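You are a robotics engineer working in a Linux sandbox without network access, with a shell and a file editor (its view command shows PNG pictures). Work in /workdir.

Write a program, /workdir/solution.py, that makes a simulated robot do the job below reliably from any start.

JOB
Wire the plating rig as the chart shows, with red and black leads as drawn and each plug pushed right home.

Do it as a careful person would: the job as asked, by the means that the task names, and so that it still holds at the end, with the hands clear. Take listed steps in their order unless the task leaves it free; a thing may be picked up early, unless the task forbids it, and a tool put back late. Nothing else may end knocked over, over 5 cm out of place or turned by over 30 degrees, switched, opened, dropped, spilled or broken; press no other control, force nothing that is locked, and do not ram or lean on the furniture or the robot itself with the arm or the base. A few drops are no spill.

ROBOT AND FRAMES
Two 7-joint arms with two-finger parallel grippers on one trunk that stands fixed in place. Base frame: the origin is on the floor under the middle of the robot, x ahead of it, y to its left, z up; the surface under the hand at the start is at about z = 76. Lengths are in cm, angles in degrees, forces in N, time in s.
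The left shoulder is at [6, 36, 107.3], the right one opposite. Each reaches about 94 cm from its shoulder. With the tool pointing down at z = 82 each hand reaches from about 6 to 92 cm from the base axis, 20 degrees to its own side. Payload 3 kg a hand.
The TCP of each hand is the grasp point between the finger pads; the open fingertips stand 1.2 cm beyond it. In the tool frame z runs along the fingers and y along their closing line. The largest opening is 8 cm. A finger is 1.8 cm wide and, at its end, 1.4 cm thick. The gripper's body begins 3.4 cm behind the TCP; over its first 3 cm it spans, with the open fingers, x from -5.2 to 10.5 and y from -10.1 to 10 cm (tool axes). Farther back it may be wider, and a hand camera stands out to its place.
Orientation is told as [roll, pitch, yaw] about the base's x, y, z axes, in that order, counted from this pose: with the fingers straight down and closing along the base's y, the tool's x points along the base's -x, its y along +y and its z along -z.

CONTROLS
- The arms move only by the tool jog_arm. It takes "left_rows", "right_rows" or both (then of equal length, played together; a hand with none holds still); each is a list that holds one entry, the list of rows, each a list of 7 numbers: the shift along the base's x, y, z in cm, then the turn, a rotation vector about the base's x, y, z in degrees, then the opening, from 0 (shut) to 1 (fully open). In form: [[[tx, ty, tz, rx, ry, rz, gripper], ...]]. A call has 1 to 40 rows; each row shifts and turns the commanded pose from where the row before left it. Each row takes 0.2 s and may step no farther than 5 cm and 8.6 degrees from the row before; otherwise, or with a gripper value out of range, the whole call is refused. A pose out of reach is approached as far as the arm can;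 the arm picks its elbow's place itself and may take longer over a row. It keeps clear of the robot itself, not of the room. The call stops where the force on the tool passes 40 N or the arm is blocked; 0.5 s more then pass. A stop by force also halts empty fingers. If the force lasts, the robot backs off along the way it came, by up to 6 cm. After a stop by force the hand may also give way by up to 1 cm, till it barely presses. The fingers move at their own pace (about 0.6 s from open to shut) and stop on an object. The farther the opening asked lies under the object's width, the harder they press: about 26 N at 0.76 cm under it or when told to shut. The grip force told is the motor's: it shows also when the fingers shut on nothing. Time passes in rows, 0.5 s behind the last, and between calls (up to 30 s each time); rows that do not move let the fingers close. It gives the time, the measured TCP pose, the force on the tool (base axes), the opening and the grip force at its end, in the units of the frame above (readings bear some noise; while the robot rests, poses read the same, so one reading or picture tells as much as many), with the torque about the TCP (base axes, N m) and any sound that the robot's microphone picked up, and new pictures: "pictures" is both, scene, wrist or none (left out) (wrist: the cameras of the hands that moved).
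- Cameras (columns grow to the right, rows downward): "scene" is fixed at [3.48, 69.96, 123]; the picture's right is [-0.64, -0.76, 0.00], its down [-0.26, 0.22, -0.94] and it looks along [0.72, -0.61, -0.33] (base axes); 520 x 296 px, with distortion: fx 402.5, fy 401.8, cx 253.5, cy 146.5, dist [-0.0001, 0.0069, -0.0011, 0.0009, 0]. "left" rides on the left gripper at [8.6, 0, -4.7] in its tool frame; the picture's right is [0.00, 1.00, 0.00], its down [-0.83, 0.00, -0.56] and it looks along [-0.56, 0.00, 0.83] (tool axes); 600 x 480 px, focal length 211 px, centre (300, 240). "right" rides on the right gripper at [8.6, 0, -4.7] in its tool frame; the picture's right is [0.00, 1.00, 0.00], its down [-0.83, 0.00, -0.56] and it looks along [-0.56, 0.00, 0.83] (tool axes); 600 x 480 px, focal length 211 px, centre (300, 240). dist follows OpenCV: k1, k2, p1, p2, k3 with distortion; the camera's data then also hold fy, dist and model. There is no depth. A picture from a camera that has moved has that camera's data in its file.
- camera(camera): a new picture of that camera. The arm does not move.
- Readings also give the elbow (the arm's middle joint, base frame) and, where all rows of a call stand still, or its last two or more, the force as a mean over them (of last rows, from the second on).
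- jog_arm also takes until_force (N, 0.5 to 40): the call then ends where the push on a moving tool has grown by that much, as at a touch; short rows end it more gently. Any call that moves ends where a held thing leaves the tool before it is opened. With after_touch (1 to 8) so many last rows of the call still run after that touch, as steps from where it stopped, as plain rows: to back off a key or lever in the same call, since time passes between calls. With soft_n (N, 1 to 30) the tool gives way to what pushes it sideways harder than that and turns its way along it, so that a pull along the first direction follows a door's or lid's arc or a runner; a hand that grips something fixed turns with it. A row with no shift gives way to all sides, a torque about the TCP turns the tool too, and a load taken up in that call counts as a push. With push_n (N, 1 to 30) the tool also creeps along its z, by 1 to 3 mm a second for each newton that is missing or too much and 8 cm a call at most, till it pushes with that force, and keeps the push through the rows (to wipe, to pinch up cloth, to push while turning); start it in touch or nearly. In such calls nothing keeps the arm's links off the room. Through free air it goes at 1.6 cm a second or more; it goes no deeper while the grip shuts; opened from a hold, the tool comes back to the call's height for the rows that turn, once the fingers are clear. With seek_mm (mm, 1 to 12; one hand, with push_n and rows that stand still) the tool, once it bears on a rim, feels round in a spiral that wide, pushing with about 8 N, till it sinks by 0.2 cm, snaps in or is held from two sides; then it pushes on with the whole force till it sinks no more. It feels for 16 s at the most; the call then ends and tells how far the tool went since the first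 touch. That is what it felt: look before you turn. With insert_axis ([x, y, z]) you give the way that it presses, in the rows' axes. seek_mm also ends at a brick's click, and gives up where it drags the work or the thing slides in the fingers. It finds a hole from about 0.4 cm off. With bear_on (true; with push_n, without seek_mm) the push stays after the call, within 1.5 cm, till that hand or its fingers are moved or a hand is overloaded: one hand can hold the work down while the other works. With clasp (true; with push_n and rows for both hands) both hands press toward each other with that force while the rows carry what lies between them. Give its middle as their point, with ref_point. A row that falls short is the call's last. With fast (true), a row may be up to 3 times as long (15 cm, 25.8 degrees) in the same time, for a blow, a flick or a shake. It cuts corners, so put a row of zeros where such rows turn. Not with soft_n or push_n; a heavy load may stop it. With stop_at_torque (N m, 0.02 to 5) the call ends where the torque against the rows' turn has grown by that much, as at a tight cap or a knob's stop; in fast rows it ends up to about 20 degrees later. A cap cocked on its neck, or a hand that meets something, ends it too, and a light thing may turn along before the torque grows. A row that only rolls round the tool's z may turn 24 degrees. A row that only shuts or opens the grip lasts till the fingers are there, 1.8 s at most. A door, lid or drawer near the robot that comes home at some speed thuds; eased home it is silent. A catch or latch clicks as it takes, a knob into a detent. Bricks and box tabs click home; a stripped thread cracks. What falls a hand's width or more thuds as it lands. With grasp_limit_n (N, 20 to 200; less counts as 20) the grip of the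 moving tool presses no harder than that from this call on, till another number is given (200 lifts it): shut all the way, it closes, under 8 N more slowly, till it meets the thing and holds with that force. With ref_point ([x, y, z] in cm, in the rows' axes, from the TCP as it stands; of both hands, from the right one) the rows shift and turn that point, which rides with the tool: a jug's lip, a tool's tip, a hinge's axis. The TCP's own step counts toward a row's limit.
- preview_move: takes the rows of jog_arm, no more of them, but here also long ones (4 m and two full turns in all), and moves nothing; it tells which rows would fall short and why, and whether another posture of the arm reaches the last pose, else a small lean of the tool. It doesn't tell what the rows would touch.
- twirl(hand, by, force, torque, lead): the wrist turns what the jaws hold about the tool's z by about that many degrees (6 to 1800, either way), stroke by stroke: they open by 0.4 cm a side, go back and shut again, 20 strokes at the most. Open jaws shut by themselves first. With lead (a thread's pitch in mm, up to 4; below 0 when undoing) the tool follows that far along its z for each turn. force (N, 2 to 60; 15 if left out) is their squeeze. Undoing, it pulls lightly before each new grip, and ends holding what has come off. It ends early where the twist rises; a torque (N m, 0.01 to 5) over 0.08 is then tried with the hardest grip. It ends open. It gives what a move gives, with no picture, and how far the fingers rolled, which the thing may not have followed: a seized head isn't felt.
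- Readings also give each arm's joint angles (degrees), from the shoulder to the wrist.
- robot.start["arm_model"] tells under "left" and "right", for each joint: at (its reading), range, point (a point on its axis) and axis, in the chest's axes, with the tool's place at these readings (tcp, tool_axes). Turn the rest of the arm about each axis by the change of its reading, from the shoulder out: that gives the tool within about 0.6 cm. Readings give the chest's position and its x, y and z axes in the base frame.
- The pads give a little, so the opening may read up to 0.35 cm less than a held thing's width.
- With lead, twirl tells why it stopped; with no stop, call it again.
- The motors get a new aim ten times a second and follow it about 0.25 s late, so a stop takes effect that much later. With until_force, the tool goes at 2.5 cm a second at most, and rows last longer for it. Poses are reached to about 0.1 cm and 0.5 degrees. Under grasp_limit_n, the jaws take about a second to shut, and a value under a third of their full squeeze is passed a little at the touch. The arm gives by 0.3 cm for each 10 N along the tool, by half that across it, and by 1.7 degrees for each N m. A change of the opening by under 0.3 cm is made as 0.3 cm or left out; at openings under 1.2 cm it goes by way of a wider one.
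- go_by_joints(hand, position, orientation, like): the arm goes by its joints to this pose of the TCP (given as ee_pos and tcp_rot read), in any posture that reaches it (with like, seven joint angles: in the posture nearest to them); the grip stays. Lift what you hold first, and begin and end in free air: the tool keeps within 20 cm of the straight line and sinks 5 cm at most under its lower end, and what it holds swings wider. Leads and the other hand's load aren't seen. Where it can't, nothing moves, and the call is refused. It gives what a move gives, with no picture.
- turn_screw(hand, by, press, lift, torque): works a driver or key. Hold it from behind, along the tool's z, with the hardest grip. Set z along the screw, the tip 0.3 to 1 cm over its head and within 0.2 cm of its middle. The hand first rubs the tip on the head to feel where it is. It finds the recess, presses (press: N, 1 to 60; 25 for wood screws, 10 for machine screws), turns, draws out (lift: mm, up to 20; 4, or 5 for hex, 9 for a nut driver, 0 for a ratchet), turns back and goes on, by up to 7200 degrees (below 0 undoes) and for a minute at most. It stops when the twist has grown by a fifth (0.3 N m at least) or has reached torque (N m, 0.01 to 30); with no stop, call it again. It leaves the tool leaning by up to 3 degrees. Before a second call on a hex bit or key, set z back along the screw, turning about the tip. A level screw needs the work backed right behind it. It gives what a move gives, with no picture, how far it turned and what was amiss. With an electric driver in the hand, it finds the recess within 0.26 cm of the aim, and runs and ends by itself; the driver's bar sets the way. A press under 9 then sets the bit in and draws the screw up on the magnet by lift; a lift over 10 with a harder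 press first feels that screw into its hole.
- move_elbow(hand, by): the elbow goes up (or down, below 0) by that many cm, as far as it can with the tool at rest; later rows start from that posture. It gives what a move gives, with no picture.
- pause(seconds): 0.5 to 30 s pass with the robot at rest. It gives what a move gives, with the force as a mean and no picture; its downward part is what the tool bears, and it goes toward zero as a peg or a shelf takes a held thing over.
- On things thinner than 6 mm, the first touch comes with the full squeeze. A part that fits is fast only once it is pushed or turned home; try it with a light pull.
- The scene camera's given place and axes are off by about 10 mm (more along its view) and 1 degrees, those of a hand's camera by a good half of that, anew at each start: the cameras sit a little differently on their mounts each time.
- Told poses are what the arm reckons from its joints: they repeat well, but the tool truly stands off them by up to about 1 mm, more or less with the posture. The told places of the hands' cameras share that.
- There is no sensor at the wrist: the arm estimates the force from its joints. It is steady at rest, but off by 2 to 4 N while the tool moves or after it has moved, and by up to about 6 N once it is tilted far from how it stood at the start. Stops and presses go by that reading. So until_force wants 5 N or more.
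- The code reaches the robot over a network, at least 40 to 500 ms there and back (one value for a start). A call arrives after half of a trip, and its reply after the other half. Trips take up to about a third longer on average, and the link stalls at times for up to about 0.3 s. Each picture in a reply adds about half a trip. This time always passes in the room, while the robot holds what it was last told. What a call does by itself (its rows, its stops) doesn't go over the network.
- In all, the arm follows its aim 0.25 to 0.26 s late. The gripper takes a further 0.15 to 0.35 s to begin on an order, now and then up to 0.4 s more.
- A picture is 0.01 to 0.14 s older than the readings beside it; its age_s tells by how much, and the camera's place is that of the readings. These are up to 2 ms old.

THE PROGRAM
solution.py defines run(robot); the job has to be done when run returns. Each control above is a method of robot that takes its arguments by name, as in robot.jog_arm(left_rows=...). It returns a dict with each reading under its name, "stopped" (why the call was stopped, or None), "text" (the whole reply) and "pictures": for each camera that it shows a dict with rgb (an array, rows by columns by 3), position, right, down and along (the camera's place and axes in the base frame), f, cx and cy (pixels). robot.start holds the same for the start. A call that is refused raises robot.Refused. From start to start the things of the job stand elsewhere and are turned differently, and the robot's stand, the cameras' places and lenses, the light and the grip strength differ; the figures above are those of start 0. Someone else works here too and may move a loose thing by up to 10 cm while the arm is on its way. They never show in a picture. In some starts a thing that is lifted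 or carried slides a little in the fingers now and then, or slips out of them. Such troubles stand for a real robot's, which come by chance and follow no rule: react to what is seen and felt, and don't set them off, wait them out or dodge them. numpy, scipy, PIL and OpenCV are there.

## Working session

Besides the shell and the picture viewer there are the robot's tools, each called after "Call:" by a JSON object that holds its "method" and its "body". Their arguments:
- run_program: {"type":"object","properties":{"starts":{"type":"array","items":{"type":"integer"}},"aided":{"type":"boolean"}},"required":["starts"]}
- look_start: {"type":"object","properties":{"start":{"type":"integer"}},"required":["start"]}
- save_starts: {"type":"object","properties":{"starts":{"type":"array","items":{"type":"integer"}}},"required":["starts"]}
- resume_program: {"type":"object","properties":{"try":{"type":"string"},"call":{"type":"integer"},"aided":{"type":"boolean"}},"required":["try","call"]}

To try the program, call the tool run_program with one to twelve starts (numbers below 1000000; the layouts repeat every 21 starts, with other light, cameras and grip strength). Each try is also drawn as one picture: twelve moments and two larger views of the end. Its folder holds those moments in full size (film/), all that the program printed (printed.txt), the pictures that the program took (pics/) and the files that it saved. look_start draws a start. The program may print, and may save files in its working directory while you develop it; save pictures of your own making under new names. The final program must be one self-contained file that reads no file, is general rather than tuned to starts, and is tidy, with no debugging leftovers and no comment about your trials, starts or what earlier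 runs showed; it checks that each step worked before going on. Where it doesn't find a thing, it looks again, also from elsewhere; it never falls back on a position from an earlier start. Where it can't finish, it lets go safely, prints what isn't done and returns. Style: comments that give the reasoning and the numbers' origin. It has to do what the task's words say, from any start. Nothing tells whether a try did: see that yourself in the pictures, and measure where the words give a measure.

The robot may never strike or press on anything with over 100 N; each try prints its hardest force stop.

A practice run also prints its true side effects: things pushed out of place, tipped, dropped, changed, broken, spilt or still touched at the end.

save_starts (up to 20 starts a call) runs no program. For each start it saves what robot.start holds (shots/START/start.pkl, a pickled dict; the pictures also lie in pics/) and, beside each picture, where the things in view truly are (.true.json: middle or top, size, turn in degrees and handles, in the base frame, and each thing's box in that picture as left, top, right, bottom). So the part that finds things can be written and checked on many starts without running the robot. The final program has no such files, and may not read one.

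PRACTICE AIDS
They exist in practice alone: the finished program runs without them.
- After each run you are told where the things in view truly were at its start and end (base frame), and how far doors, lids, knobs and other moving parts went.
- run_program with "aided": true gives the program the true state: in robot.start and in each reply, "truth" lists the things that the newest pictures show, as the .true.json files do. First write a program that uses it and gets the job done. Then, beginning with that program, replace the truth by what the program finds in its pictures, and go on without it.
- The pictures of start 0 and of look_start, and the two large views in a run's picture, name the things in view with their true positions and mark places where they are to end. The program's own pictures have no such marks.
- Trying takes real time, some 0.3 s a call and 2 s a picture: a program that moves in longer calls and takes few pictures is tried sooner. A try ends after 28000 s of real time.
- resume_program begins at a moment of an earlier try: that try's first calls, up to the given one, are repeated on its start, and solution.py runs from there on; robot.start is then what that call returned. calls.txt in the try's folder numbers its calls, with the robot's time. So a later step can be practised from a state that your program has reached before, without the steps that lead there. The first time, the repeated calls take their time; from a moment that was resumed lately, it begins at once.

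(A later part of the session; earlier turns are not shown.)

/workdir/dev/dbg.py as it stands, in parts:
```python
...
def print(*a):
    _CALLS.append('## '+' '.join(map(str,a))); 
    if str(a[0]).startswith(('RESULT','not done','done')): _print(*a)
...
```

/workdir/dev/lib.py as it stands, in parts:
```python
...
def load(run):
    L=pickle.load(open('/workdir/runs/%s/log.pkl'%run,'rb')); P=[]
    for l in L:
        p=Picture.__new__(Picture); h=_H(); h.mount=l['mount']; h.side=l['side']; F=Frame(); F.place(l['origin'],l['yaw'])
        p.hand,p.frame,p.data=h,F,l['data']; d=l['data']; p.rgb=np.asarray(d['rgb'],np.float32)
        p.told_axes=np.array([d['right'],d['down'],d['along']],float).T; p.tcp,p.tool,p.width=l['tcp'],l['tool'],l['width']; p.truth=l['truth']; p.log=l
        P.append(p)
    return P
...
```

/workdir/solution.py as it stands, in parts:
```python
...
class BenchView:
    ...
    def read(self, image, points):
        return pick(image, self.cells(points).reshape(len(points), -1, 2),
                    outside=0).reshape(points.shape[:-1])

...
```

View /workdir/dev/a.png

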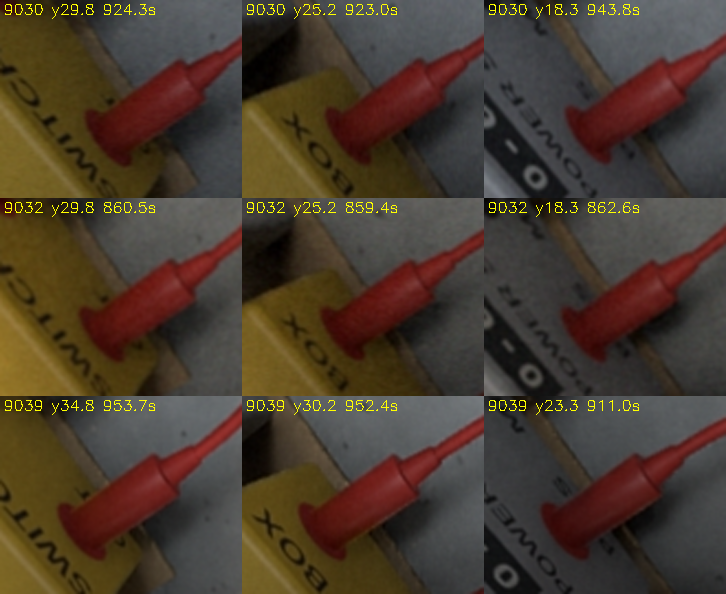

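Call:
{"method": "run_program", "body": {"starts": [9040,9041,9042,9043,9044,9045,9046,9047,9048,9049,9050]}}

```text
start 9040: the program ran to its end; ended at 935 s after 414 calls; force stops 0; side effects: none; picture: runs/058_start9040/film.png
truly, at the start (base frame, cm): red lead middle [68.8, -9.6, 76.4]; red plug middle [62.8, 9.6, 76.6], turned -164.0 degrees; red plug middle [70.5, -29.4, 76.6], turned -7.0 degrees; black lead middle [65.0, 12.4, 76.5]; black plug middle [66.3, 32.6, 76.6], turned 180.0 degrees; black plug middle [62.3, -7.6, 76.6], turned -14.0 degrees; red lead middle [67.8, 3.7, 76.3]; red plug middle [68.0, 23.8, 76.6], turned 178.0 degrees; red plug middle [64.3, -16.0, 76.6], turned -19.0 degrees; black lead middle [75.4, 6.6, 76.3]; black plug middle [74.3, 26.8, 76.6], turned -174.0 degrees; black plug middle [76.7, -13.5, 76.6], turned 6.0 degrees; red lead middle [72.2, -2.0, 76.4]; red plug middle [62.8, 15.2, 76.7], turned -131.0 degrees; red plug middle [75.9, -21.6, 76.6], turned 5.0 degrees; caliper jaw middle [86.1, -34.3, 77.0], slid to -0.0 (shut 0.0, open 13.0)
truly, at the end (base frame, cm): red lead middle [68.6, 18.0, 77.9]; red plug middle [77.8, 6.5, 79.8], turned -97.0 degrees; black lead middle [67.7, 4.7, 77.8]; black plug middle [77.8, 13.7, 79.8], turned 89.0 degrees; black plug middle [77.8, -3.7, 79.8], turned 90.0 degrees; red lead middle [67.7, -7.5, 78.0]; red plug middle [77.8, 1.9, 79.8], turned -89.0 degrees; red plug middle [77.8, -16.5, 79.8], turned 92.0 degrees; black lead middle [67.1, -14.8, 77.9]; black plug middle [77.8, -8.3, 79.8], turned -89.0 degrees; black plug middle [77.8, -21.1, 79.8], turned -164.0 degrees; red lead middle [66.9, 21.5, 78.0]
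truly, parts that move: caliper jaw slides from 0 (shut) to 130 (open) mm: -0 at the start, -0 to -0 on the way, -0 at the end
a black plug is home in TANK CATHODE
a black plug is home in RHEOSTAT IN
a red plug is home in TANK ANODE
a red plug is home in AMMETER OUT
a black plug is home in RHEOSTAT OUT
a black plug is home in POWER SUPPLY MINUS
a red plug is home in AMMETER IN
a red plug is home in SWITCH BOX OUT
a red plug is home in POWER SUPPLY PLUS
a red plug is home in SWITCH BOX IN
done: all five leads are plugged in as the chart shows

start 9041: the program ran to its end; ended at 1107 s after 459 calls; force stops 0; side effects: none; picture: runs/058_start9041/film.png
truly, at the start (base frame, cm): red lead middle [61.9, -9.2, 76.3]; red plug middle [61.4, 11.0, 76.6], turned -179.0 degrees; red plug middle [62.6, -29.4, 76.6], turned 2.0 degrees; black lead middle [75.3, 3.0, 76.3]; black plug middle [74.6, 23.2, 76.6], turned 179.0 degrees; black plug middle [75.8, -17.2, 76.6], turned 7.0 degrees; red lead middle [65.0, 0.3, 76.3]; red plug middle [63.0, 20.4, 76.6], turned -175.0 degrees; red plug middle [67.3, -19.8, 76.6], turned 7.0 degrees; black lead middle [70.7, 4.5, 76.3]; black plug middle [70.3, 24.7, 76.6], turned 173.0 degrees; black plug middle [71.1, -15.7, 76.6], turned 10.0 degrees; red lead middle [72.8, -7.1, 76.4]; red plug middle [65.2, 11.0, 76.6], turned -141.0 degrees; red plug middle [74.2, -27.0, 76.6], turned -1.0 degrees; wiring chart middle [94.2, 24.5, 89.6], turned -90.0 degrees
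truly, at the end (base frame, cm): red lead middle [68.1, -12.7, 78.0]; red plug middle [78.1, -3.2, 79.8], turned -88.0 degrees; red plug middle [78.3, -21.6, 79.8], turned 95.0 degrees; black lead middle [67.7, -20.0, 77.9]; black plug middle [78.2, -13.4, 79.8], turned -88.0 degrees; black plug middle [78.4, -26.2, 79.8], turned 101.0 degrees; red lead middle [67.1, 16.2, 78.0]; red plug middle [77.9, 20.1, 79.8], turned -91.0 degrees; red plug middle [77.9, 13.2, 79.8], turned 93.0 degrees; black lead middle [67.9, -0.3, 77.8]; black plug middle [78.0, 8.6, 79.8], turned -88.0 degrees; black plug middle [78.2, -8.8, 79.8], turned -124.0 degrees; red lead middle [68.8, 13.0, 78.1]; red plug middle [77.8, 24.7, 79.8], turned -91.0 degrees; red plug middle [78.1, 1.4, 79.8], turned -89.0 degrees
truly, parts that move: caliper jaw slides from 0 (shut) to 130 (open) mm: -0 at the start, -0 to -0 on the way, -0 at the end; right wing nut turns from 0 (shut) to 1440 (open) degrees: -0 at the start, -0 to -0 on the way, -0 at the end
a black plug is home in TANK CATHODE
a black plug is home in RHEOSTAT IN
a red plug is home in TANK ANODE
a red plug is home in AMMETER OUT
a black plug is home in RHEOSTAT OUT
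a black plug is home in POWER SUPPLY MINUS
a red plug is home in AMMETER IN
a red plug is home in SWITCH BOX OUT
a red plug is home in POWER SUPPLY PLUS
a red plug is home in SWITCH BOX IN
done: all five leads are plugged in as the chart shows

start 9042: the program ran to its end; ended at 1024 s after 483 calls; force stops 0; side effects: none; picture: runs/058_start9042/film.png
truly, at the start (base frame, cm): red lead middle [62.3, 3.2, 76.3]; red plug middle [61.8, 23.4, 76.6], turned 1.0 degrees; red plug middle [62.2, -17.0, 76.7], turned 177.0 degrees; black lead middle [66.8, 9.4, 76.4]; black plug middle [67.6, 29.6, 76.6], turned -3.0 degrees; black plug middle [65.3, -10.8, 76.6], turned 177.0 degrees; red lead middle [67.6, -1.9, 76.3]; red plug middle [68.7, 18.3, 76.6], turned 177.0 degrees; red plug middle [66.6, -22.1, 76.6], turned -2.0 degrees; black lead middle [69.7, 6.0, 76.5]; black plug middle [70.9, 25.9, 76.6], turned 1.0 degrees; black plug middle [62.2, -12.1, 77.2], turned 146.0 degrees; red lead middle [72.7, -4.4, 76.3]; red plug middle [74.1, 15.7, 76.6], turned 176.0 degrees; red plug middle [71.5, -24.6, 76.6], turned -5.0 degrees; caliper jaw middle [86.1, -34.3, 77.0], slid to -0.0 (shut 0.0, open 13.0)
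truly, at the end (base frame, cm): red lead middle [67.1, 21.5, 78.0]; red plug middle [77.9, 25.2, 79.8], turned -91.0 degrees; red plug middle [78.0, 18.3, 79.8], turned 95.0 degrees; black lead middle [67.8, 4.8, 77.9]; black plug middle [78.0, 13.7, 79.8], turned -89.0 degrees; black plug middle [78.1, -3.7, 79.8], turned -92.0 degrees; red lead middle [68.8, 18.0, 78.0]; red plug middle [77.9, 29.8, 79.8], turned -88.0 degrees; red plug middle [78.0, 6.5, 79.8], turned -177.0 degrees; black lead middle [67.5, -14.8, 77.9]; black plug middle [78.1, -8.3, 79.8], turned -88.0 degrees; black plug middle [78.1, -21.1, 79.8], turned 93.0 degrees; red lead middle [68.0, -7.5, 77.8]; red plug middle [78.0, 1.9, 79.8], turned -88.0 degrees; red plug middle [78.1, -16.5, 79.8], turned 93.0 degrees
truly, parts that move: caliper jaw slides from 0 (shut) to 130 (open) mm: -0 at the start, -0 to -0 on the way, -0 at the end; right wing nut turns from 0 (shut) to 1440 (open) degrees: -0 at the start, -0 to -0 on the way, -0 at the end
a red plug is home in TANK ANODE
a red plug is home in AMMETER OUT
a black plug is home in TANK CATHODE
a black plug is home in RHEOSTAT IN
a black plug is home in RHEOSTAT OUT
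a black plug is home in POWER SUPPLY MINUS
a red plug is home in AMMETER IN
a red plug is home in SWITCH BOX OUT
a red plug is home in POWER SUPPLY PLUS
a red plug is home in SWITCH BOX IN
done: all five leads are plugged in as the chart shows

start 9043: the program ran to its end; ended at 1001 s after 482 calls; force stops 0; side effects: none; picture: runs/058_start9043/film.png
truly, at the start (base frame, cm): red lead middle [62.9, -14.5, 76.3]; red plug middle [61.7, 5.7, 76.6], turned -177.0 degrees; red plug middle [64.2, -34.7, 76.6], turned 4.0 degrees; black lead middle [65.0, 6.4, 76.3]; black plug middle [65.3, 26.5, 76.6], turned 175.0 degrees; black plug middle [64.7, -13.8, 76.6], turned 3.0 degrees; red lead middle [69.4, -12.7, 76.3]; red plug middle [68.7, 7.5, 76.6], turned -178.0 degrees; red plug middle [70.4, -32.9, 76.6], turned 4.0 degrees; black lead middle [70.6, -3.2, 76.3]; black plug middle [70.4, 17.0, 76.6], turned 1.0 degrees; black plug middle [71.6, -23.4, 76.6], turned -173.0 degrees; red lead middle [74.4, -12.9, 76.3]; red plug middle [74.4, 7.3, 76.6], turned 180.0 degrees; red plug middle [74.5, -33.1, 76.6], turned 1.0 degrees; plating rig middle [82.8, -7.0, 81.1], turned -90.0 degrees
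truly, at the end (base frame, cm): red lead middle [66.9, 11.1, 77.9]; red plug middle [77.8, 15.2, 79.8], turned -89.0 degrees; red plug middle [77.8, 8.3, 79.8], turned -95.0 degrees; black lead middle [67.6, -5.1, 77.8]; black plug middle [77.8, 3.7, 79.8], turned -86.0 degrees; black plug middle [77.8, -13.7, 79.8], turned 92.0 degrees; red lead middle [68.7, 8.1, 77.9]; red plug middle [77.8, 19.8, 79.8], turned -89.0 degrees; red plug middle [77.8, -3.5, 79.8], turned 92.0 degrees; black lead middle [67.2, -25.0, 78.2]; black plug middle [77.8, -18.3, 79.8], turned 90.0 degrees; black plug middle [77.8, -31.1, 79.8], turned 89.0 degrees; red lead middle [67.8, -17.5, 77.8]; red plug middle [77.8, -8.1, 79.8], turned -89.0 degrees; red plug middle [77.8, -26.5, 79.8], turned -92.0 degrees
truly, parts that move: caliper jaw slides from 0 (shut) to 130 (open) mm: -0 at the start, -0 to -0 on the way, -0 at the end
a red plug is home in TANK ANODE
a red plug is home in AMMETER OUT
a black plug is home in TANK CATHODE
a black plug is home in RHEOSTAT IN
a black plug is home in RHEOSTAT OUT
a black plug is home in POWER SUPPLY MINUS
a red plug is home in AMMETER IN
a red plug is home in SWITCH BOX OUT
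a red plug is home in POWER SUPPLY PLUS
a red plug is home in SWITCH BOX IN
done: all five leads are plugged in as the chart shows

start 9044: the program ran to its end; ended at 1084 s after 553 calls; force stops 0; side effects: none; picture: runs/058_start9044/film.png
truly, at the start (base frame, cm): red lead middle [65.3, 1.4, 76.5]; red plug middle [76.6, 16.6, 76.8], turned 130.0 degrees; red plug middle [62.6, -17.9, 76.6], turned -2.0 degrees; black lead middle [64.4, 16.9, 76.3]; black plug middle [62.6, 37.0, 76.6], turned -177.0 degrees; black plug middle [63.9, -3.1, 76.6], turned -12.0 degrees; red lead middle [67.2, -0.5, 76.3]; red plug middle [68.5, 19.7, 76.6], turned 175.0 degrees; red plug middle [65.8, -20.6, 76.6], turned -3.0 degrees; black lead middle [73.5, 11.8, 76.3]; black plug middle [76.2, 31.7, 76.6], turned 178.0 degrees; black plug middle [72.8, -8.1, 76.6], turned 149.0 degrees; red lead middle [74.5, 4.0, 76.3]; red plug middle [74.3, 24.2, 76.7], turned -165.0 degrees; red plug middle [74.6, -16.2, 76.6], turned 1.0 degrees; caliper jaw middle [86.1, -29.3, 77.0], slid to -0.0 (shut 0.0, open 13.0)
truly, at the end (base frame, cm): red lead middle [68.1, -2.3, 78.1]; red plug middle [78.1, 6.8, 79.8], turned 96.0 degrees; red plug middle [78.2, -11.6, 79.8], turned -88.0 degrees; black lead middle [67.9, 9.7, 77.9]; black plug middle [78.0, 18.6, 79.8], turned -88.0 degrees; black plug middle [78.1, 1.2, 79.8], turned 101.0 degrees; red lead middle [67.1, 26.6, 77.9]; red plug middle [78.0, 23.2, 79.8], turned 103.0 degrees; black lead middle [67.5, -9.8, 77.9]; black plug middle [78.1, -3.4, 79.8], turned 88.0 degrees; black plug middle [78.2, -16.2, 79.8], turned 92.0 degrees; red lead middle [68.8, 22.9, 78.1]; red plug middle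 [78.0, 11.4, 79.8], turned -93.0 degrees
truly, parts that move: caliper jaw slides from 0 (shut) to 130 (open) mm: -0 at the start, -0 to -0 on the way, -0 at the end; right wing nut turns from 0 (shut) to 1440 (open) degrees: -0 at the start, -0 to -0 on the way, -0 at the end
trouble: the red plug at (-10.7, 9.4) is no longer there
a red plug is home in TANK ANODE
a red plug is home in AMMETER OUT
a black plug is home in TANK CATHODE
a black plug is home in RHEOSTAT IN
a black plug is home in RHEOSTAT OUT
a black plug is home in POWER SUPPLY MINUS
a red plug is home in AMMETER IN
a red plug is home in SWITCH BOX OUT
a red plug is home in POWER SUPPLY PLUS
a red plug is home in SWITCH BOX IN
done: all five leads are plugged in as the chart shows

start 9045: the program ran to its end; ended at 993 s after 507 calls; force stops 1, the hardest at 40 N; side effects: none; picture: runs/058_start9045/film.png
truly, at the start (base frame, cm): red lead middle [62.9, -7.0, 76.3]; red plug middle [63.3, 13.2, 76.6], turned 179.0 degrees; red plug middle [62.8, -27.2, 76.6], turned 0.0 degrees; black lead middle [67.9, 8.6, 76.3]; black plug middle [69.7, 28.8, 76.6], turned 175.0 degrees; black plug middle [66.2, -11.5, 76.6], turned -4.0 degrees; red lead middle [68.1, -1.1, 76.4]; red plug middle [67.2, 19.1, 76.6], turned -175.0 degrees; red plug middle [68.7, -21.3, 76.6], turned 1.0 degrees; black lead middle [73.7, 2.2, 76.3]; black plug middle [75.9, 22.3, 76.6], turned 172.0 degrees; black plug middle [72.2, -18.0, 76.6], turned -5.0 degrees; red lead middle [74.9, -10.1, 76.3]; red plug middle [77.5, 9.9, 76.6], turned -6.0 degrees; red plug middle [72.5, -30.2, 76.6], turned 175.0 degrees; wiring chart middle [94.2, 24.5, 89.6], turned -90.0 degrees
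truly, at the end (base frame, cm): red lead middle [66.9, 16.1, 78.0]; red plug middle [77.8, 20.2, 79.8], turned -89.0 degrees; red plug middle [77.8, 13.3, 79.8], turned -90.0 degrees; black lead middle [67.6, -0.3, 77.9]; black plug middle [77.8, 8.7, 79.8], turned -90.0 degrees; black plug middle [77.8, -8.7, 79.8], turned -90.0 degrees; red lead middle [68.6, 12.7, 78.2]; red plug middle [77.9, 24.8, 79.8], turned -89.0 degrees; red plug middle [77.8, 1.5, 79.8], turned -92.0 degrees; black lead middle [67.2, -19.6, 77.9]; black plug middle [77.8, -13.3, 79.8], turned 88.0 degrees; black plug middle [77.8, -26.1, 79.8], turned 92.0 degrees; red lead middle [67.8, -12.4, 77.8]; red plug middle [77.8, -3.1, 79.8], turned -89.0 degrees; red plug middle [77.8, -21.5, 79.8], turned -95.0 degrees
truly, parts that move: caliper jaw slides from 0 (shut) to 130 (open) mm: -0 at the start, -0 to -0 on the way, -0 at the end; right wing nut turns from 0 (shut) to 1440 (open) degrees: -0 at the start, -0 to -0 on the way, -0 at the end
a red plug is home in TANK ANODE
a red plug is home in AMMETER OUT
a black plug is home in TANK CATHODE
a black plug is home in RHEOSTAT IN
a black plug is home in RHEOSTAT OUT
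a black plug is home in POWER SUPPLY MINUS
a red plug is home in AMMETER IN
a red plug is home in SWITCH BOX OUT
a red plug is home in POWER SUPPLY PLUS
a red plug is home in SWITCH BOX IN
done: all five leads are plugged in as the chart shows

start 9046: the program ran to its end; ended at 959 s after 440 calls; force stops 0; side effects: none; picture: runs/058_start9046/film.png
truly, at the start (base frame, cm): red lead middle [63.4, -5.3, 76.3]; red plug middle [62.9, 14.9, 76.6], turned -179.0 degrees; red plug middle [64.1, -25.5, 76.6], turned 2.0 degrees; black lead middle [64.9, 7.7, 76.3]; black plug middle [64.0, 27.9, 76.6], turned 179.0 degrees; black plug middle [65.7, -12.5, 76.6], turned 5.0 degrees; red lead middle [67.7, -1.0, 76.3]; red plug middle [67.8, 19.2, 76.6], turned 179.0 degrees; red plug middle [67.8, -21.2, 76.6], turned 0.0 degrees; black lead middle [72.6, 7.9, 76.3]; black plug middle [74.4, 28.0, 76.6], turned 171.0 degrees; black plug middle [70.9, -12.3, 76.6], turned -1.0 degrees; red lead middle [73.8, -6.1, 76.3]; red plug middle [76.0, 14.0, 76.6], turned 173.0 degrees; red plug middle [71.7, -26.2, 76.6], turned -6.0 degrees; caliper jaw middle [86.1, -34.3, 77.0], slid to -0.0 (shut 0.0, open 13.0)
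truly, at the end (base frame, cm): red lead middle [67.0, 21.3, 77.9]; red plug middle [77.9, 18.3, 79.8], turned 96.0 degrees; black lead middle [67.7, 4.9, 77.9]; black plug middle [77.9, 13.7, 79.8], turned -88.0 degrees; black plug middle [77.9, -3.7, 79.8], turned 95.0 degrees; red lead middle [68.7, 18.0, 78.0]; red plug middle [77.9, 6.5, 79.8], turned 92.0 degrees; black lead middle [67.3, -14.9, 77.9]; black plug middle [77.9, -8.3, 79.8], turned -89.0 degrees; black plug middle [77.9, -21.1, 79.8], turned 92.0 degrees; red lead middle [67.8, -7.5, 77.8]; red plug middle [77.8, 1.9, 79.8], turned -88.0 degrees; red plug middle [77.9, -16.5, 79.8], turned 97.0 degrees
truly, parts that move: caliper jaw slides from 0 (shut) to 130 (open) mm: -0 at the start, -0 to -0 on the way, -0 at the end
a red plug is home in TANK ANODE
a red plug is home in AMMETER OUT
a black plug is home in TANK CATHODE
a black plug is home in RHEOSTAT IN
a black plug is home in RHEOSTAT OUT
a black plug is home in POWER SUPPLY MINUS
a red plug is home in AMMETER IN
a red plug is home in SWITCH BOX OUT
a red plug is home in POWER SUPPLY PLUS
trouble: the left hand fell short of its goal
done: all five leads are plugged in as the chart shows

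start 9047: the program ran to its end; ended at 976 s after 486 calls; force stops 0; side effects: none; picture: runs/058_start9047/film.png
truly, at the start (base frame, cm): red lead middle [62.8, -8.9, 76.3]; red plug middle [62.1, 11.3, 76.6], turned -178.0 degrees; red plug middle [63.7, -29.1, 76.6], turned 3.0 degrees; black lead middle [64.7, 4.8, 76.3]; black plug middle [64.3, 25.0, 76.6], turned 177.0 degrees; black plug middle [65.0, -15.4, 76.6], turned 4.0 degrees; red lead middle [69.9, -10.2, 76.3]; red plug middle [69.1, 10.0, 76.6], turned -178.0 degrees; red plug middle [71.1, -30.4, 76.6], turned 3.0 degrees; black lead middle [70.9, 5.6, 76.3]; black plug middle [71.0, 25.8, 76.6], turned 172.0 degrees; black plug middle [71.8, -14.6, 76.6], turned 26.0 degrees; red lead middle [75.6, -7.0, 76.3]; red plug middle [75.0, 13.2, 76.6], turned -179.0 degrees; red plug middle [76.3, -27.2, 76.6], turned 2.0 degrees; wiring chart middle [94.1, 23.6, 89.6], turned -88.0 degrees
truly, at the end (base frame, cm): red lead middle [68.6, 12.8, 78.0]; red plug middle [77.8, 24.7, 79.8], turned -89.0 degrees; red plug middle [77.9, 1.4, 79.8], turned -98.0 degrees; black lead middle [67.7, -0.3, 77.9]; black plug middle [77.9, 8.6, 79.8], turned -89.0 degrees; black plug middle [77.9, -8.8, 79.8], turned -94.0 degrees; red lead middle [66.9, 16.3, 78.2]; red plug middle [77.8, 20.1, 79.8], turned -90.0 degrees; red plug middle [77.8, 13.2, 79.8], turned -90.0 degrees; black lead middle [67.4, -19.9, 77.9]; black plug middle [78.0, -13.4, 79.8], turned -88.0 degrees; black plug middle [78.0, -26.2, 79.8], turned 94.0 degrees; red lead middle [67.9, -12.4, 77.8]; red plug middle [77.9, -3.2, 79.8], turned -89.0 degrees; red plug middle [78.0, -21.6, 79.8],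 turned -92.0 degrees
truly, parts that move: caliper jaw slides from 0 (shut) to 130 (open) mm: -0 at the start, -0 to -0 on the way, -0 at the end
a red plug is home in TANK ANODE
a red plug is home in AMMETER OUT
a black plug is home in TANK CATHODE
a black plug is home in RHEOSTAT IN
a black plug is home in RHEOSTAT OUT
a black plug is home in POWER SUPPLY MINUS
a red plug is home in AMMETER IN
a red plug is home in SWITCH BOX OUT
a red plug is home in POWER SUPPLY PLUS
a red plug is home in SWITCH BOX IN
done: all five leads are plugged in as the chart shows

start 9048: the program ran to its end; ended at 1159 s after 495 calls; force stops 0; side effects: none; picture: runs/058_start9048/film.png
truly, at the start (base frame, cm): red lead middle [61.5, 1.7, 76.3]; red plug middle [61.9, 21.9, 76.6], turned 179.0 degrees; red plug middle [61.4, -18.5, 76.6], turned 0.0 degrees; black lead middle [64.1, 16.1, 76.3]; black plug middle [62.9, 36.2, 76.6], turned -177.0 degrees; black plug middle [65.5, -4.1, 76.6], turned 4.0 degrees; red lead middle [68.6, -1.0, 76.3]; red plug middle [64.8, 18.6, 76.6], turned -162.0 degrees; red plug middle [69.3, -21.2, 76.6], turned 0.0 degrees; black lead middle [70.2, 12.3, 76.3]; black plug middle [69.3, 32.5, 76.6], turned 175.0 degrees; black plug middle [71.0, -7.9, 76.6], turned 15.0 degrees; red lead middle [73.6, 1.2, 76.3]; red plug middle [74.6, 21.4, 76.6], turned 177.0 degrees; red plug middle [72.7, -19.0, 76.6], turned -2.0 degrees; caliper jaw middle [86.1, -29.3, 77.0], slid to -0.0 (shut 0.0, open 13.0)
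truly, at the end (base frame, cm): red lead middle [69.6, 23.0, 78.1]; red plug middle [78.8, 11.5, 79.8], turned -94.0 degrees; black lead middle [68.6, 9.8, 77.9]; black plug middle [78.8, 18.7, 79.8], turned -89.0 degrees; black plug middle [78.8, 1.3, 79.8], turned -96.0 degrees; red lead middle [68.0, 26.4, 77.9]; red plug middle [78.8, 30.2, 79.8], turned -82.0 degrees; red plug middle [78.8, 23.3, 79.8], turned 93.0 degrees; black lead middle [68.2, -9.8, 77.9]; black plug middle [78.8, -3.3, 79.8], turned -89.0 degrees; black plug middle [78.8, -16.1, 79.8], turned 101.0 degrees; red lead middle [68.7, -2.5, 77.8]; red plug middle [78.8, 6.9, 79.8], turned -89.0 degrees; red plug middle [78.8, -11.5, 79.8], turned -100.0 degrees
truly, parts that move: caliper jaw slides from 0 (shut) to 130 (open) mm: -0 at the start, -0 to -0 on the way, -0 at the end
a red plug is home in TANK ANODE
a red plug is home in AMMETER OUT
a black plug is home in TANK CATHODE
trouble: the pin did not find RHEOSTAT IN
a black plug is home in RHEOSTAT IN
a black plug is home in RHEOSTAT OUT
a black plug is home in POWER SUPPLY MINUS
a red plug is home in AMMETER IN
a red plug is home in SWITCH BOX OUT
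a red plug is home in POWER SUPPLY PLUS
a red plug is home in SWITCH BOX IN
done: all five leads are plugged in as the chart shows

start 9049: the program ran to its end; ended at 1062 s after 470 calls; force stops 0; side effects: none; picture: runs/058_start9049/film.png
truly, at the start (base frame, cm): red lead middle [61.6, -6.2, 76.3]; red plug middle [62.0, 14.0, 76.6], turned 179.0 degrees; red plug middle [61.5, -26.4, 76.6], turned 0.0 degrees; black lead middle [64.1, 4.4, 76.3]; black plug middle [63.0, 24.6, 76.6], turned 179.0 degrees; black plug middle [65.2, -15.8, 76.6], turned 7.0 degrees; red lead middle [70.1, -4.4, 76.3]; red plug middle [69.3, 15.8, 76.6], turned -178.0 degrees; red plug middle [71.0, -24.6, 76.6], turned 3.0 degrees; black lead middle [73.0, 7.5, 76.3]; black plug middle [74.2, 27.6, 76.6], turned 173.0 degrees; black plug middle [71.9, -12.7, 76.6], turned 0.0 degrees; red lead middle [75.3, -5.1, 76.3]; red plug middle [76.2, 15.1, 76.6], turned 177.0 degrees; red plug middle [74.5, -25.2, 76.6], turned -2.0 degrees; caliper jaw middle [86.1, -34.3, 77.0], slid to -0.0 (shut 0.0, open 13.0)
truly, at the end (base frame, cm): red lead middle [68.5, 18.0, 78.2]; red plug middle [77.8, 6.5, 79.8], turned 169.0 degrees; black lead middle [67.2, -14.4, 77.9]; black plug middle [77.8, -8.3, 79.8], turned 90.0 degrees; black plug middle [77.8, -21.1, 79.8], turned 90.0 degrees; red lead middle [66.9, 21.1, 78.0]; red plug middle [77.8, 18.3, 79.8], turned 91.0 degrees; black lead middle [67.5, 4.6, 78.0]; black plug middle [77.8, 13.7, 79.8], turned -90.0 degrees; black plug middle [77.8, -3.7, 79.8], turned -90.0 degrees; red lead middle [67.7, -7.2, 78.1]; red plug middle [77.8, 1.9, 79.8], turned -91.0 degrees; red plug middle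 [77.7, -16.5, 79.8], turned -90.0 degrees
truly, parts that move: caliper jaw slides from 0 (shut) to 130 (open) mm: -0 at the start, -0 to -0 on the way, -0 at the end
a red plug is home in TANK ANODE
a red plug is home in AMMETER OUT
a black plug is home in TANK CATHODE
a black plug is home in RHEOSTAT IN
a black plug is home in RHEOSTAT OUT
a black plug is home in POWER SUPPLY MINUS
a red plug is home in AMMETER IN
a red plug is home in SWITCH BOX OUT
a red plug is home in POWER SUPPLY PLUS
a red plug is home in SWITCH BOX IN
done: all five leads are plugged in as the chart shows

start 9050: the program ran to its end; ended at 1051 s after 498 calls; force stops 0; side effects: none; picture: runs/058_start9050/film.png
truly, at the start (base frame, cm): red lead middle [62.3, -12.0, 76.3]; red plug middle [62.9, 8.2, 76.6], turned 178.0 degrees; red plug middle [61.9, -32.2, 76.6], turned -1.0 degrees; black lead middle [65.7, -5.2, 76.3]; black plug middle [66.0, 15.0, 76.6], turned 175.0 degrees; black plug middle [65.4, -25.4, 76.6], turned 3.0 degrees; red lead middle [75.1, -0.7, 76.4]; red plug middle [75.1, 19.5, 76.6], turned -180.0 degrees; red plug middle [76.7, -20.8, 76.6], turned 7.0 degrees; black lead middle [71.7, -4.0, 76.3]; black plug middle [71.7, 16.2, 76.6], turned 176.0 degrees; black plug middle [71.7, -24.2, 76.6], turned 4.0 degrees; red lead middle [75.4, -9.8, 76.3]; red plug middle [76.3, 10.0, 76.6], turned -171.0 degrees; red plug middle [74.8, -29.6, 76.6], turned 12.0 degrees; wiring chart middle [94.2, 19.5, 89.6], turned -90.0 degrees
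truly, at the end (base frame, cm): red lead middle [67.1, 11.0, 78.0]; red plug middle [78.0, 15.2, 79.8], turned -89.0 degrees; red plug middle [78.0, 8.3, 79.8], turned -90.0 degrees; black lead middle [67.9, -5.1, 77.8]; black plug middle [78.1, 3.7, 79.8], turned -88.0 degrees; black plug middle [78.1, -13.7, 79.8], turned 120.0 degrees; red lead middle [68.9, 7.9, 78.0]; red plug middle [78.0, 19.8, 79.8], turned -87.0 degrees; red plug middle [78.1, -3.5, 79.8], turned 91.0 degrees; black lead middle [67.5, -24.9, 77.9]; black plug middle [78.1, -18.3, 79.8], turned -89.0 degrees; black plug middle [78.1, -31.1, 79.8], turned 103.0 degrees; red lead middle [68.1, -17.5, 77.8]; red plug middle [78.1, -8.1, 79.8], turned -88.0 degrees; red plug middle [78.1, -26.5, 79.8], turned 120.0 degrees
truly, parts that move: caliper jaw slides from 0 (shut) to 130 (open) mm: -0 at the start, -0 to -0 on the way, -0 at the end; right wing nut turns from 0 (shut) to 1440 (open) degrees: -0 at the start, -0 to -0 on the way, -0 at the end
a red plug is home in TANK ANODE
a red plug is home in AMMETER OUT
a black plug is home in TANK CATHODE
a black plug is home in RHEOSTAT IN
a black plug is home in RHEOSTAT OUT
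a black plug is home in POWER SUPPLY MINUS
a red plug is home in AMMETER IN
a red plug is home in SWITCH BOX OUT
a red plug is home in POWER SUPPLY PLUS
a red plug is home in SWITCH BOX IN
done: all five leads are plugged in as the chart shows
```

```bash
cd /workdir && cmp solution.py final_v9.py && cmp solution.py runs/058_start9050/solution.py && echo same; grep -n "truth\|open(\|pickle\|_wrap\|TODO" solution.py; grep -n "print(" solution.py | cut -c1-110; python3 - <<'E'
import glob,json,numpy as np,cv2
def pics(d):
    C=[l.split() for l in open(d+'calls.txt')]
    cams=[c for c in C if c[3]=='camera']
    fs=sorted([f for f in glob.glob(d+'pics/*.png') if not f.split('/')[-1].startswith('000')],key=lambda f:int(f.split('/')[-1].split('_')[0]))
    return list(zip(cams,fs))
tiles=[]
for s,x,ys in ((9040,77.8,(29.8,25.2,18.3)),(9044,77.9,(34.7,30.1)),(9046,77.9,(29.8,25.2)),(9048,78.8,(34.8,)),(9049,77.8,(29.8,25.2))):
    P=pics(f'runs/058_start{s}/')
    for y in ys:
        T=np.array([x,y,79.8]); best=None
        for c,f in P[-16:]:
            j=json.load(open(f[:-4]+'.json')); j=j.get('camera',j) if isinstance(j.get('camera'),dict) else j
            q=(T-np.array(j['position']))@np.array([j['right'],j['down'],j['along']]).T
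            u,v=q[:2]/q[2]*j['f']+[j['cx'],j['cy']]
            dist=np.linalg.norm((T-np.array(j['position']))[:2])
            if 50<u<550 and 50<v<290 and (best is None or dist<best[0]+0.5): best=(dist,f,u,v,c)
        _,f,u,v,c=best
        t=cv2.resize(cv2.getRectSubPix(cv2.imread(f),(100,85),(float(u),float(v))),None,fx=2,fy=2,interpolation=cv2.INTER_CUBIC)
        cv2.putText(t,f"{s} y{y} {c[1]}s",(3,14),0,0.5,(0,255,255),1); tiles.append(t)
cv2.imwrite('dev/a.png',np.vstack([np.hstack(tiles[:5]),np.hstack(tiles[5:])]))
E
```

```text
same
1137:        print("trouble:", trouble)
1149:                print("trouble:", further)
1155:                print("trouble:", further)
1411:                print(f"trouble: the plug in {SOCKET_NAMES[socket]} could not be taken again")
1436:                        print(f"a {plug.colour} plug is home in {SOCKET_NAMES[socket]}")
1438:                print("trouble: the pin did not find", SOCKET_NAMES[socket])
1505:        print("not done: no plug is right home in", ", ".join(SOCKET_NAMES[k] for k in wanting))
1507:        print("done: all five leads are plugged in as the chart shows")
```

View /workdir/dev/a.png

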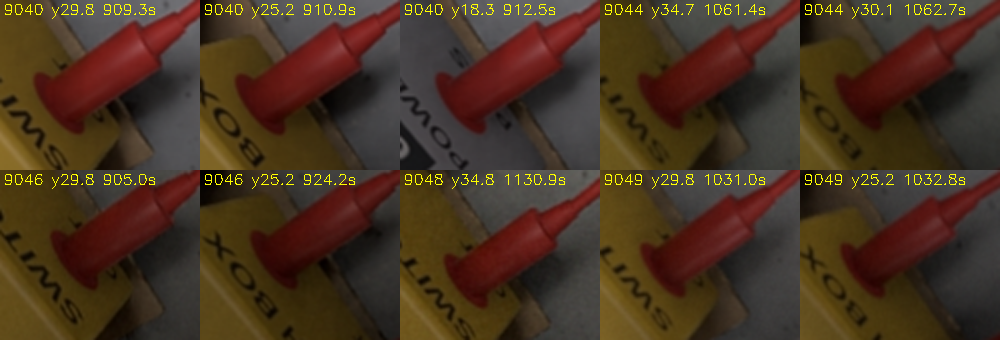

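```bash
cd /workdir && cmp solution.py final_v9.py && echo identical && python3 -c "import ast;ast.parse(open('solution.py').read());print('parses')" && wc -l solution.py && grep -nE "truth|open\(|pickle|imwrite|imread|np\.load|\.save\(" solution.py; sed -n 1,60p solution.py
```

```text
identical
parses
1507 solution.py
"""Wire the plating rig with five banana leads, as its chart shows.

Plan
  1. Find the rig, and use its ten sockets as a target to calibrate both hand cameras.  From
     then on, follow the rig by its lettering: it stands loose and slides under a firm push.
  2. Clear the strip in front of the rig, where the leads lie side by side or across each other:
     all but one are towed into lanes on the free bench to the left.  The hand is 20 cm wide,
     so leads close to the rig are first raked away from it.
  3. Make the connections from right to left, fetching one lead at a time.  In this order no
     finished loop of cord comes to lie on a plug that is still to be picked up.
  4. Listen for each plug's snap and look at it after letting go; at the end look at all ten again.

Every step begins with a new look at the bench, so a lead that was moved or has slipped out of
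the fingers is simply taken from where it now lies.

Lengths are in cm, angles in degrees, forces in N.  Unless told otherwise, places are in the
rig's frame: origin on the bench under the middle of the instruments' fronts, x into the
sockets, y to the left, z up.  A hand's pose is (x, y, z, yaw, lean): the fingers point down,
lean forward by `lean`, and `yaw` is the way in which a plug held between them points.
"""
import cv2
import numpy as np
from scipy.optimize import least_squares
from scipy.spatial.transform import Rotation

# The rig.  Its sizes were triangulated from hand-camera pictures.
SOCKET_NAMES = ["SWITCH BOX OUT", "SWITCH BOX IN", "POWER SUPPLY PLUS", "POWER SUPPLY MINUS",
                "AMMETER IN", "AMMETER OUT", "RHEOSTAT OUT", "RHEOSTAT IN",
                "TANK ANODE", "TANK CATHODE"]
SOCKET_COLOURS = ["red", "red", "red", "black", "red", "red", "black", "black", "red", "black"]
SOCKET_Z = 3.72
SOCKETS = np.array([[0, y, SOCKET_Z] for y in
                    (26.7, 22.1, 15.2, 10.6, 3.4, -1.2, -6.8, -11.4, -19.57, -24.17)])
RING_RADIUS = 0.9
RIG_HALF_LENGTH = 30.0
BENCH_EDGE = -20.0
# What the hand must keep off, as (x from, y from, y to, top): the board, the five instruments,
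# the toggle switch, the rheostat's knob, the tank's rods, and the chart and clutter behind.
OBSTACLES = [(-0.4, -30.0, 30.0, 0.7),
             (0.0, 20.2, 28.5, 6.8), (0.0, 7.2, 18.6, 8.8), (0.0, -3.2, 5.5, 9.8),
             (0.0, -13.1, -4.9, 6.8), (0.0, -28.6, -14.7, 6.8),
             (2.0, 22.0, 27.0, 9.5), (1.8, -11.5, -6.5, 9.0), (0.9, -28.6, -14.7, 10.2),
             (9.5, -200.0, 200.0, 30.0)]

# A plug, along its axis from its middle: strain relief, body, brass pin.
PLUG_TAIL, BODY_REAR, BODY_FRONT, PIN_TIP = -2.9, -1.9, 1.3, 2.9
PIN_LENGTH = PIN_TIP - BODY_FRONT
PLUG_RADIUS, CORD_RADIUS, CORD_LENGTH = 0.65, 0.22, 35.0

FULL_OPENING = 8.0
TOOL_DOWN = np.diag([-1.0, 1.0, -1.0])     # the tool's axes at zero roll, pitch and yaw


class Trouble(Exception):
    """A step did not work; the caller may look again and retry."""


def turn_z(angle):
    return Rotation.from_euler("z", angle, degrees=True).as_matrix()
```

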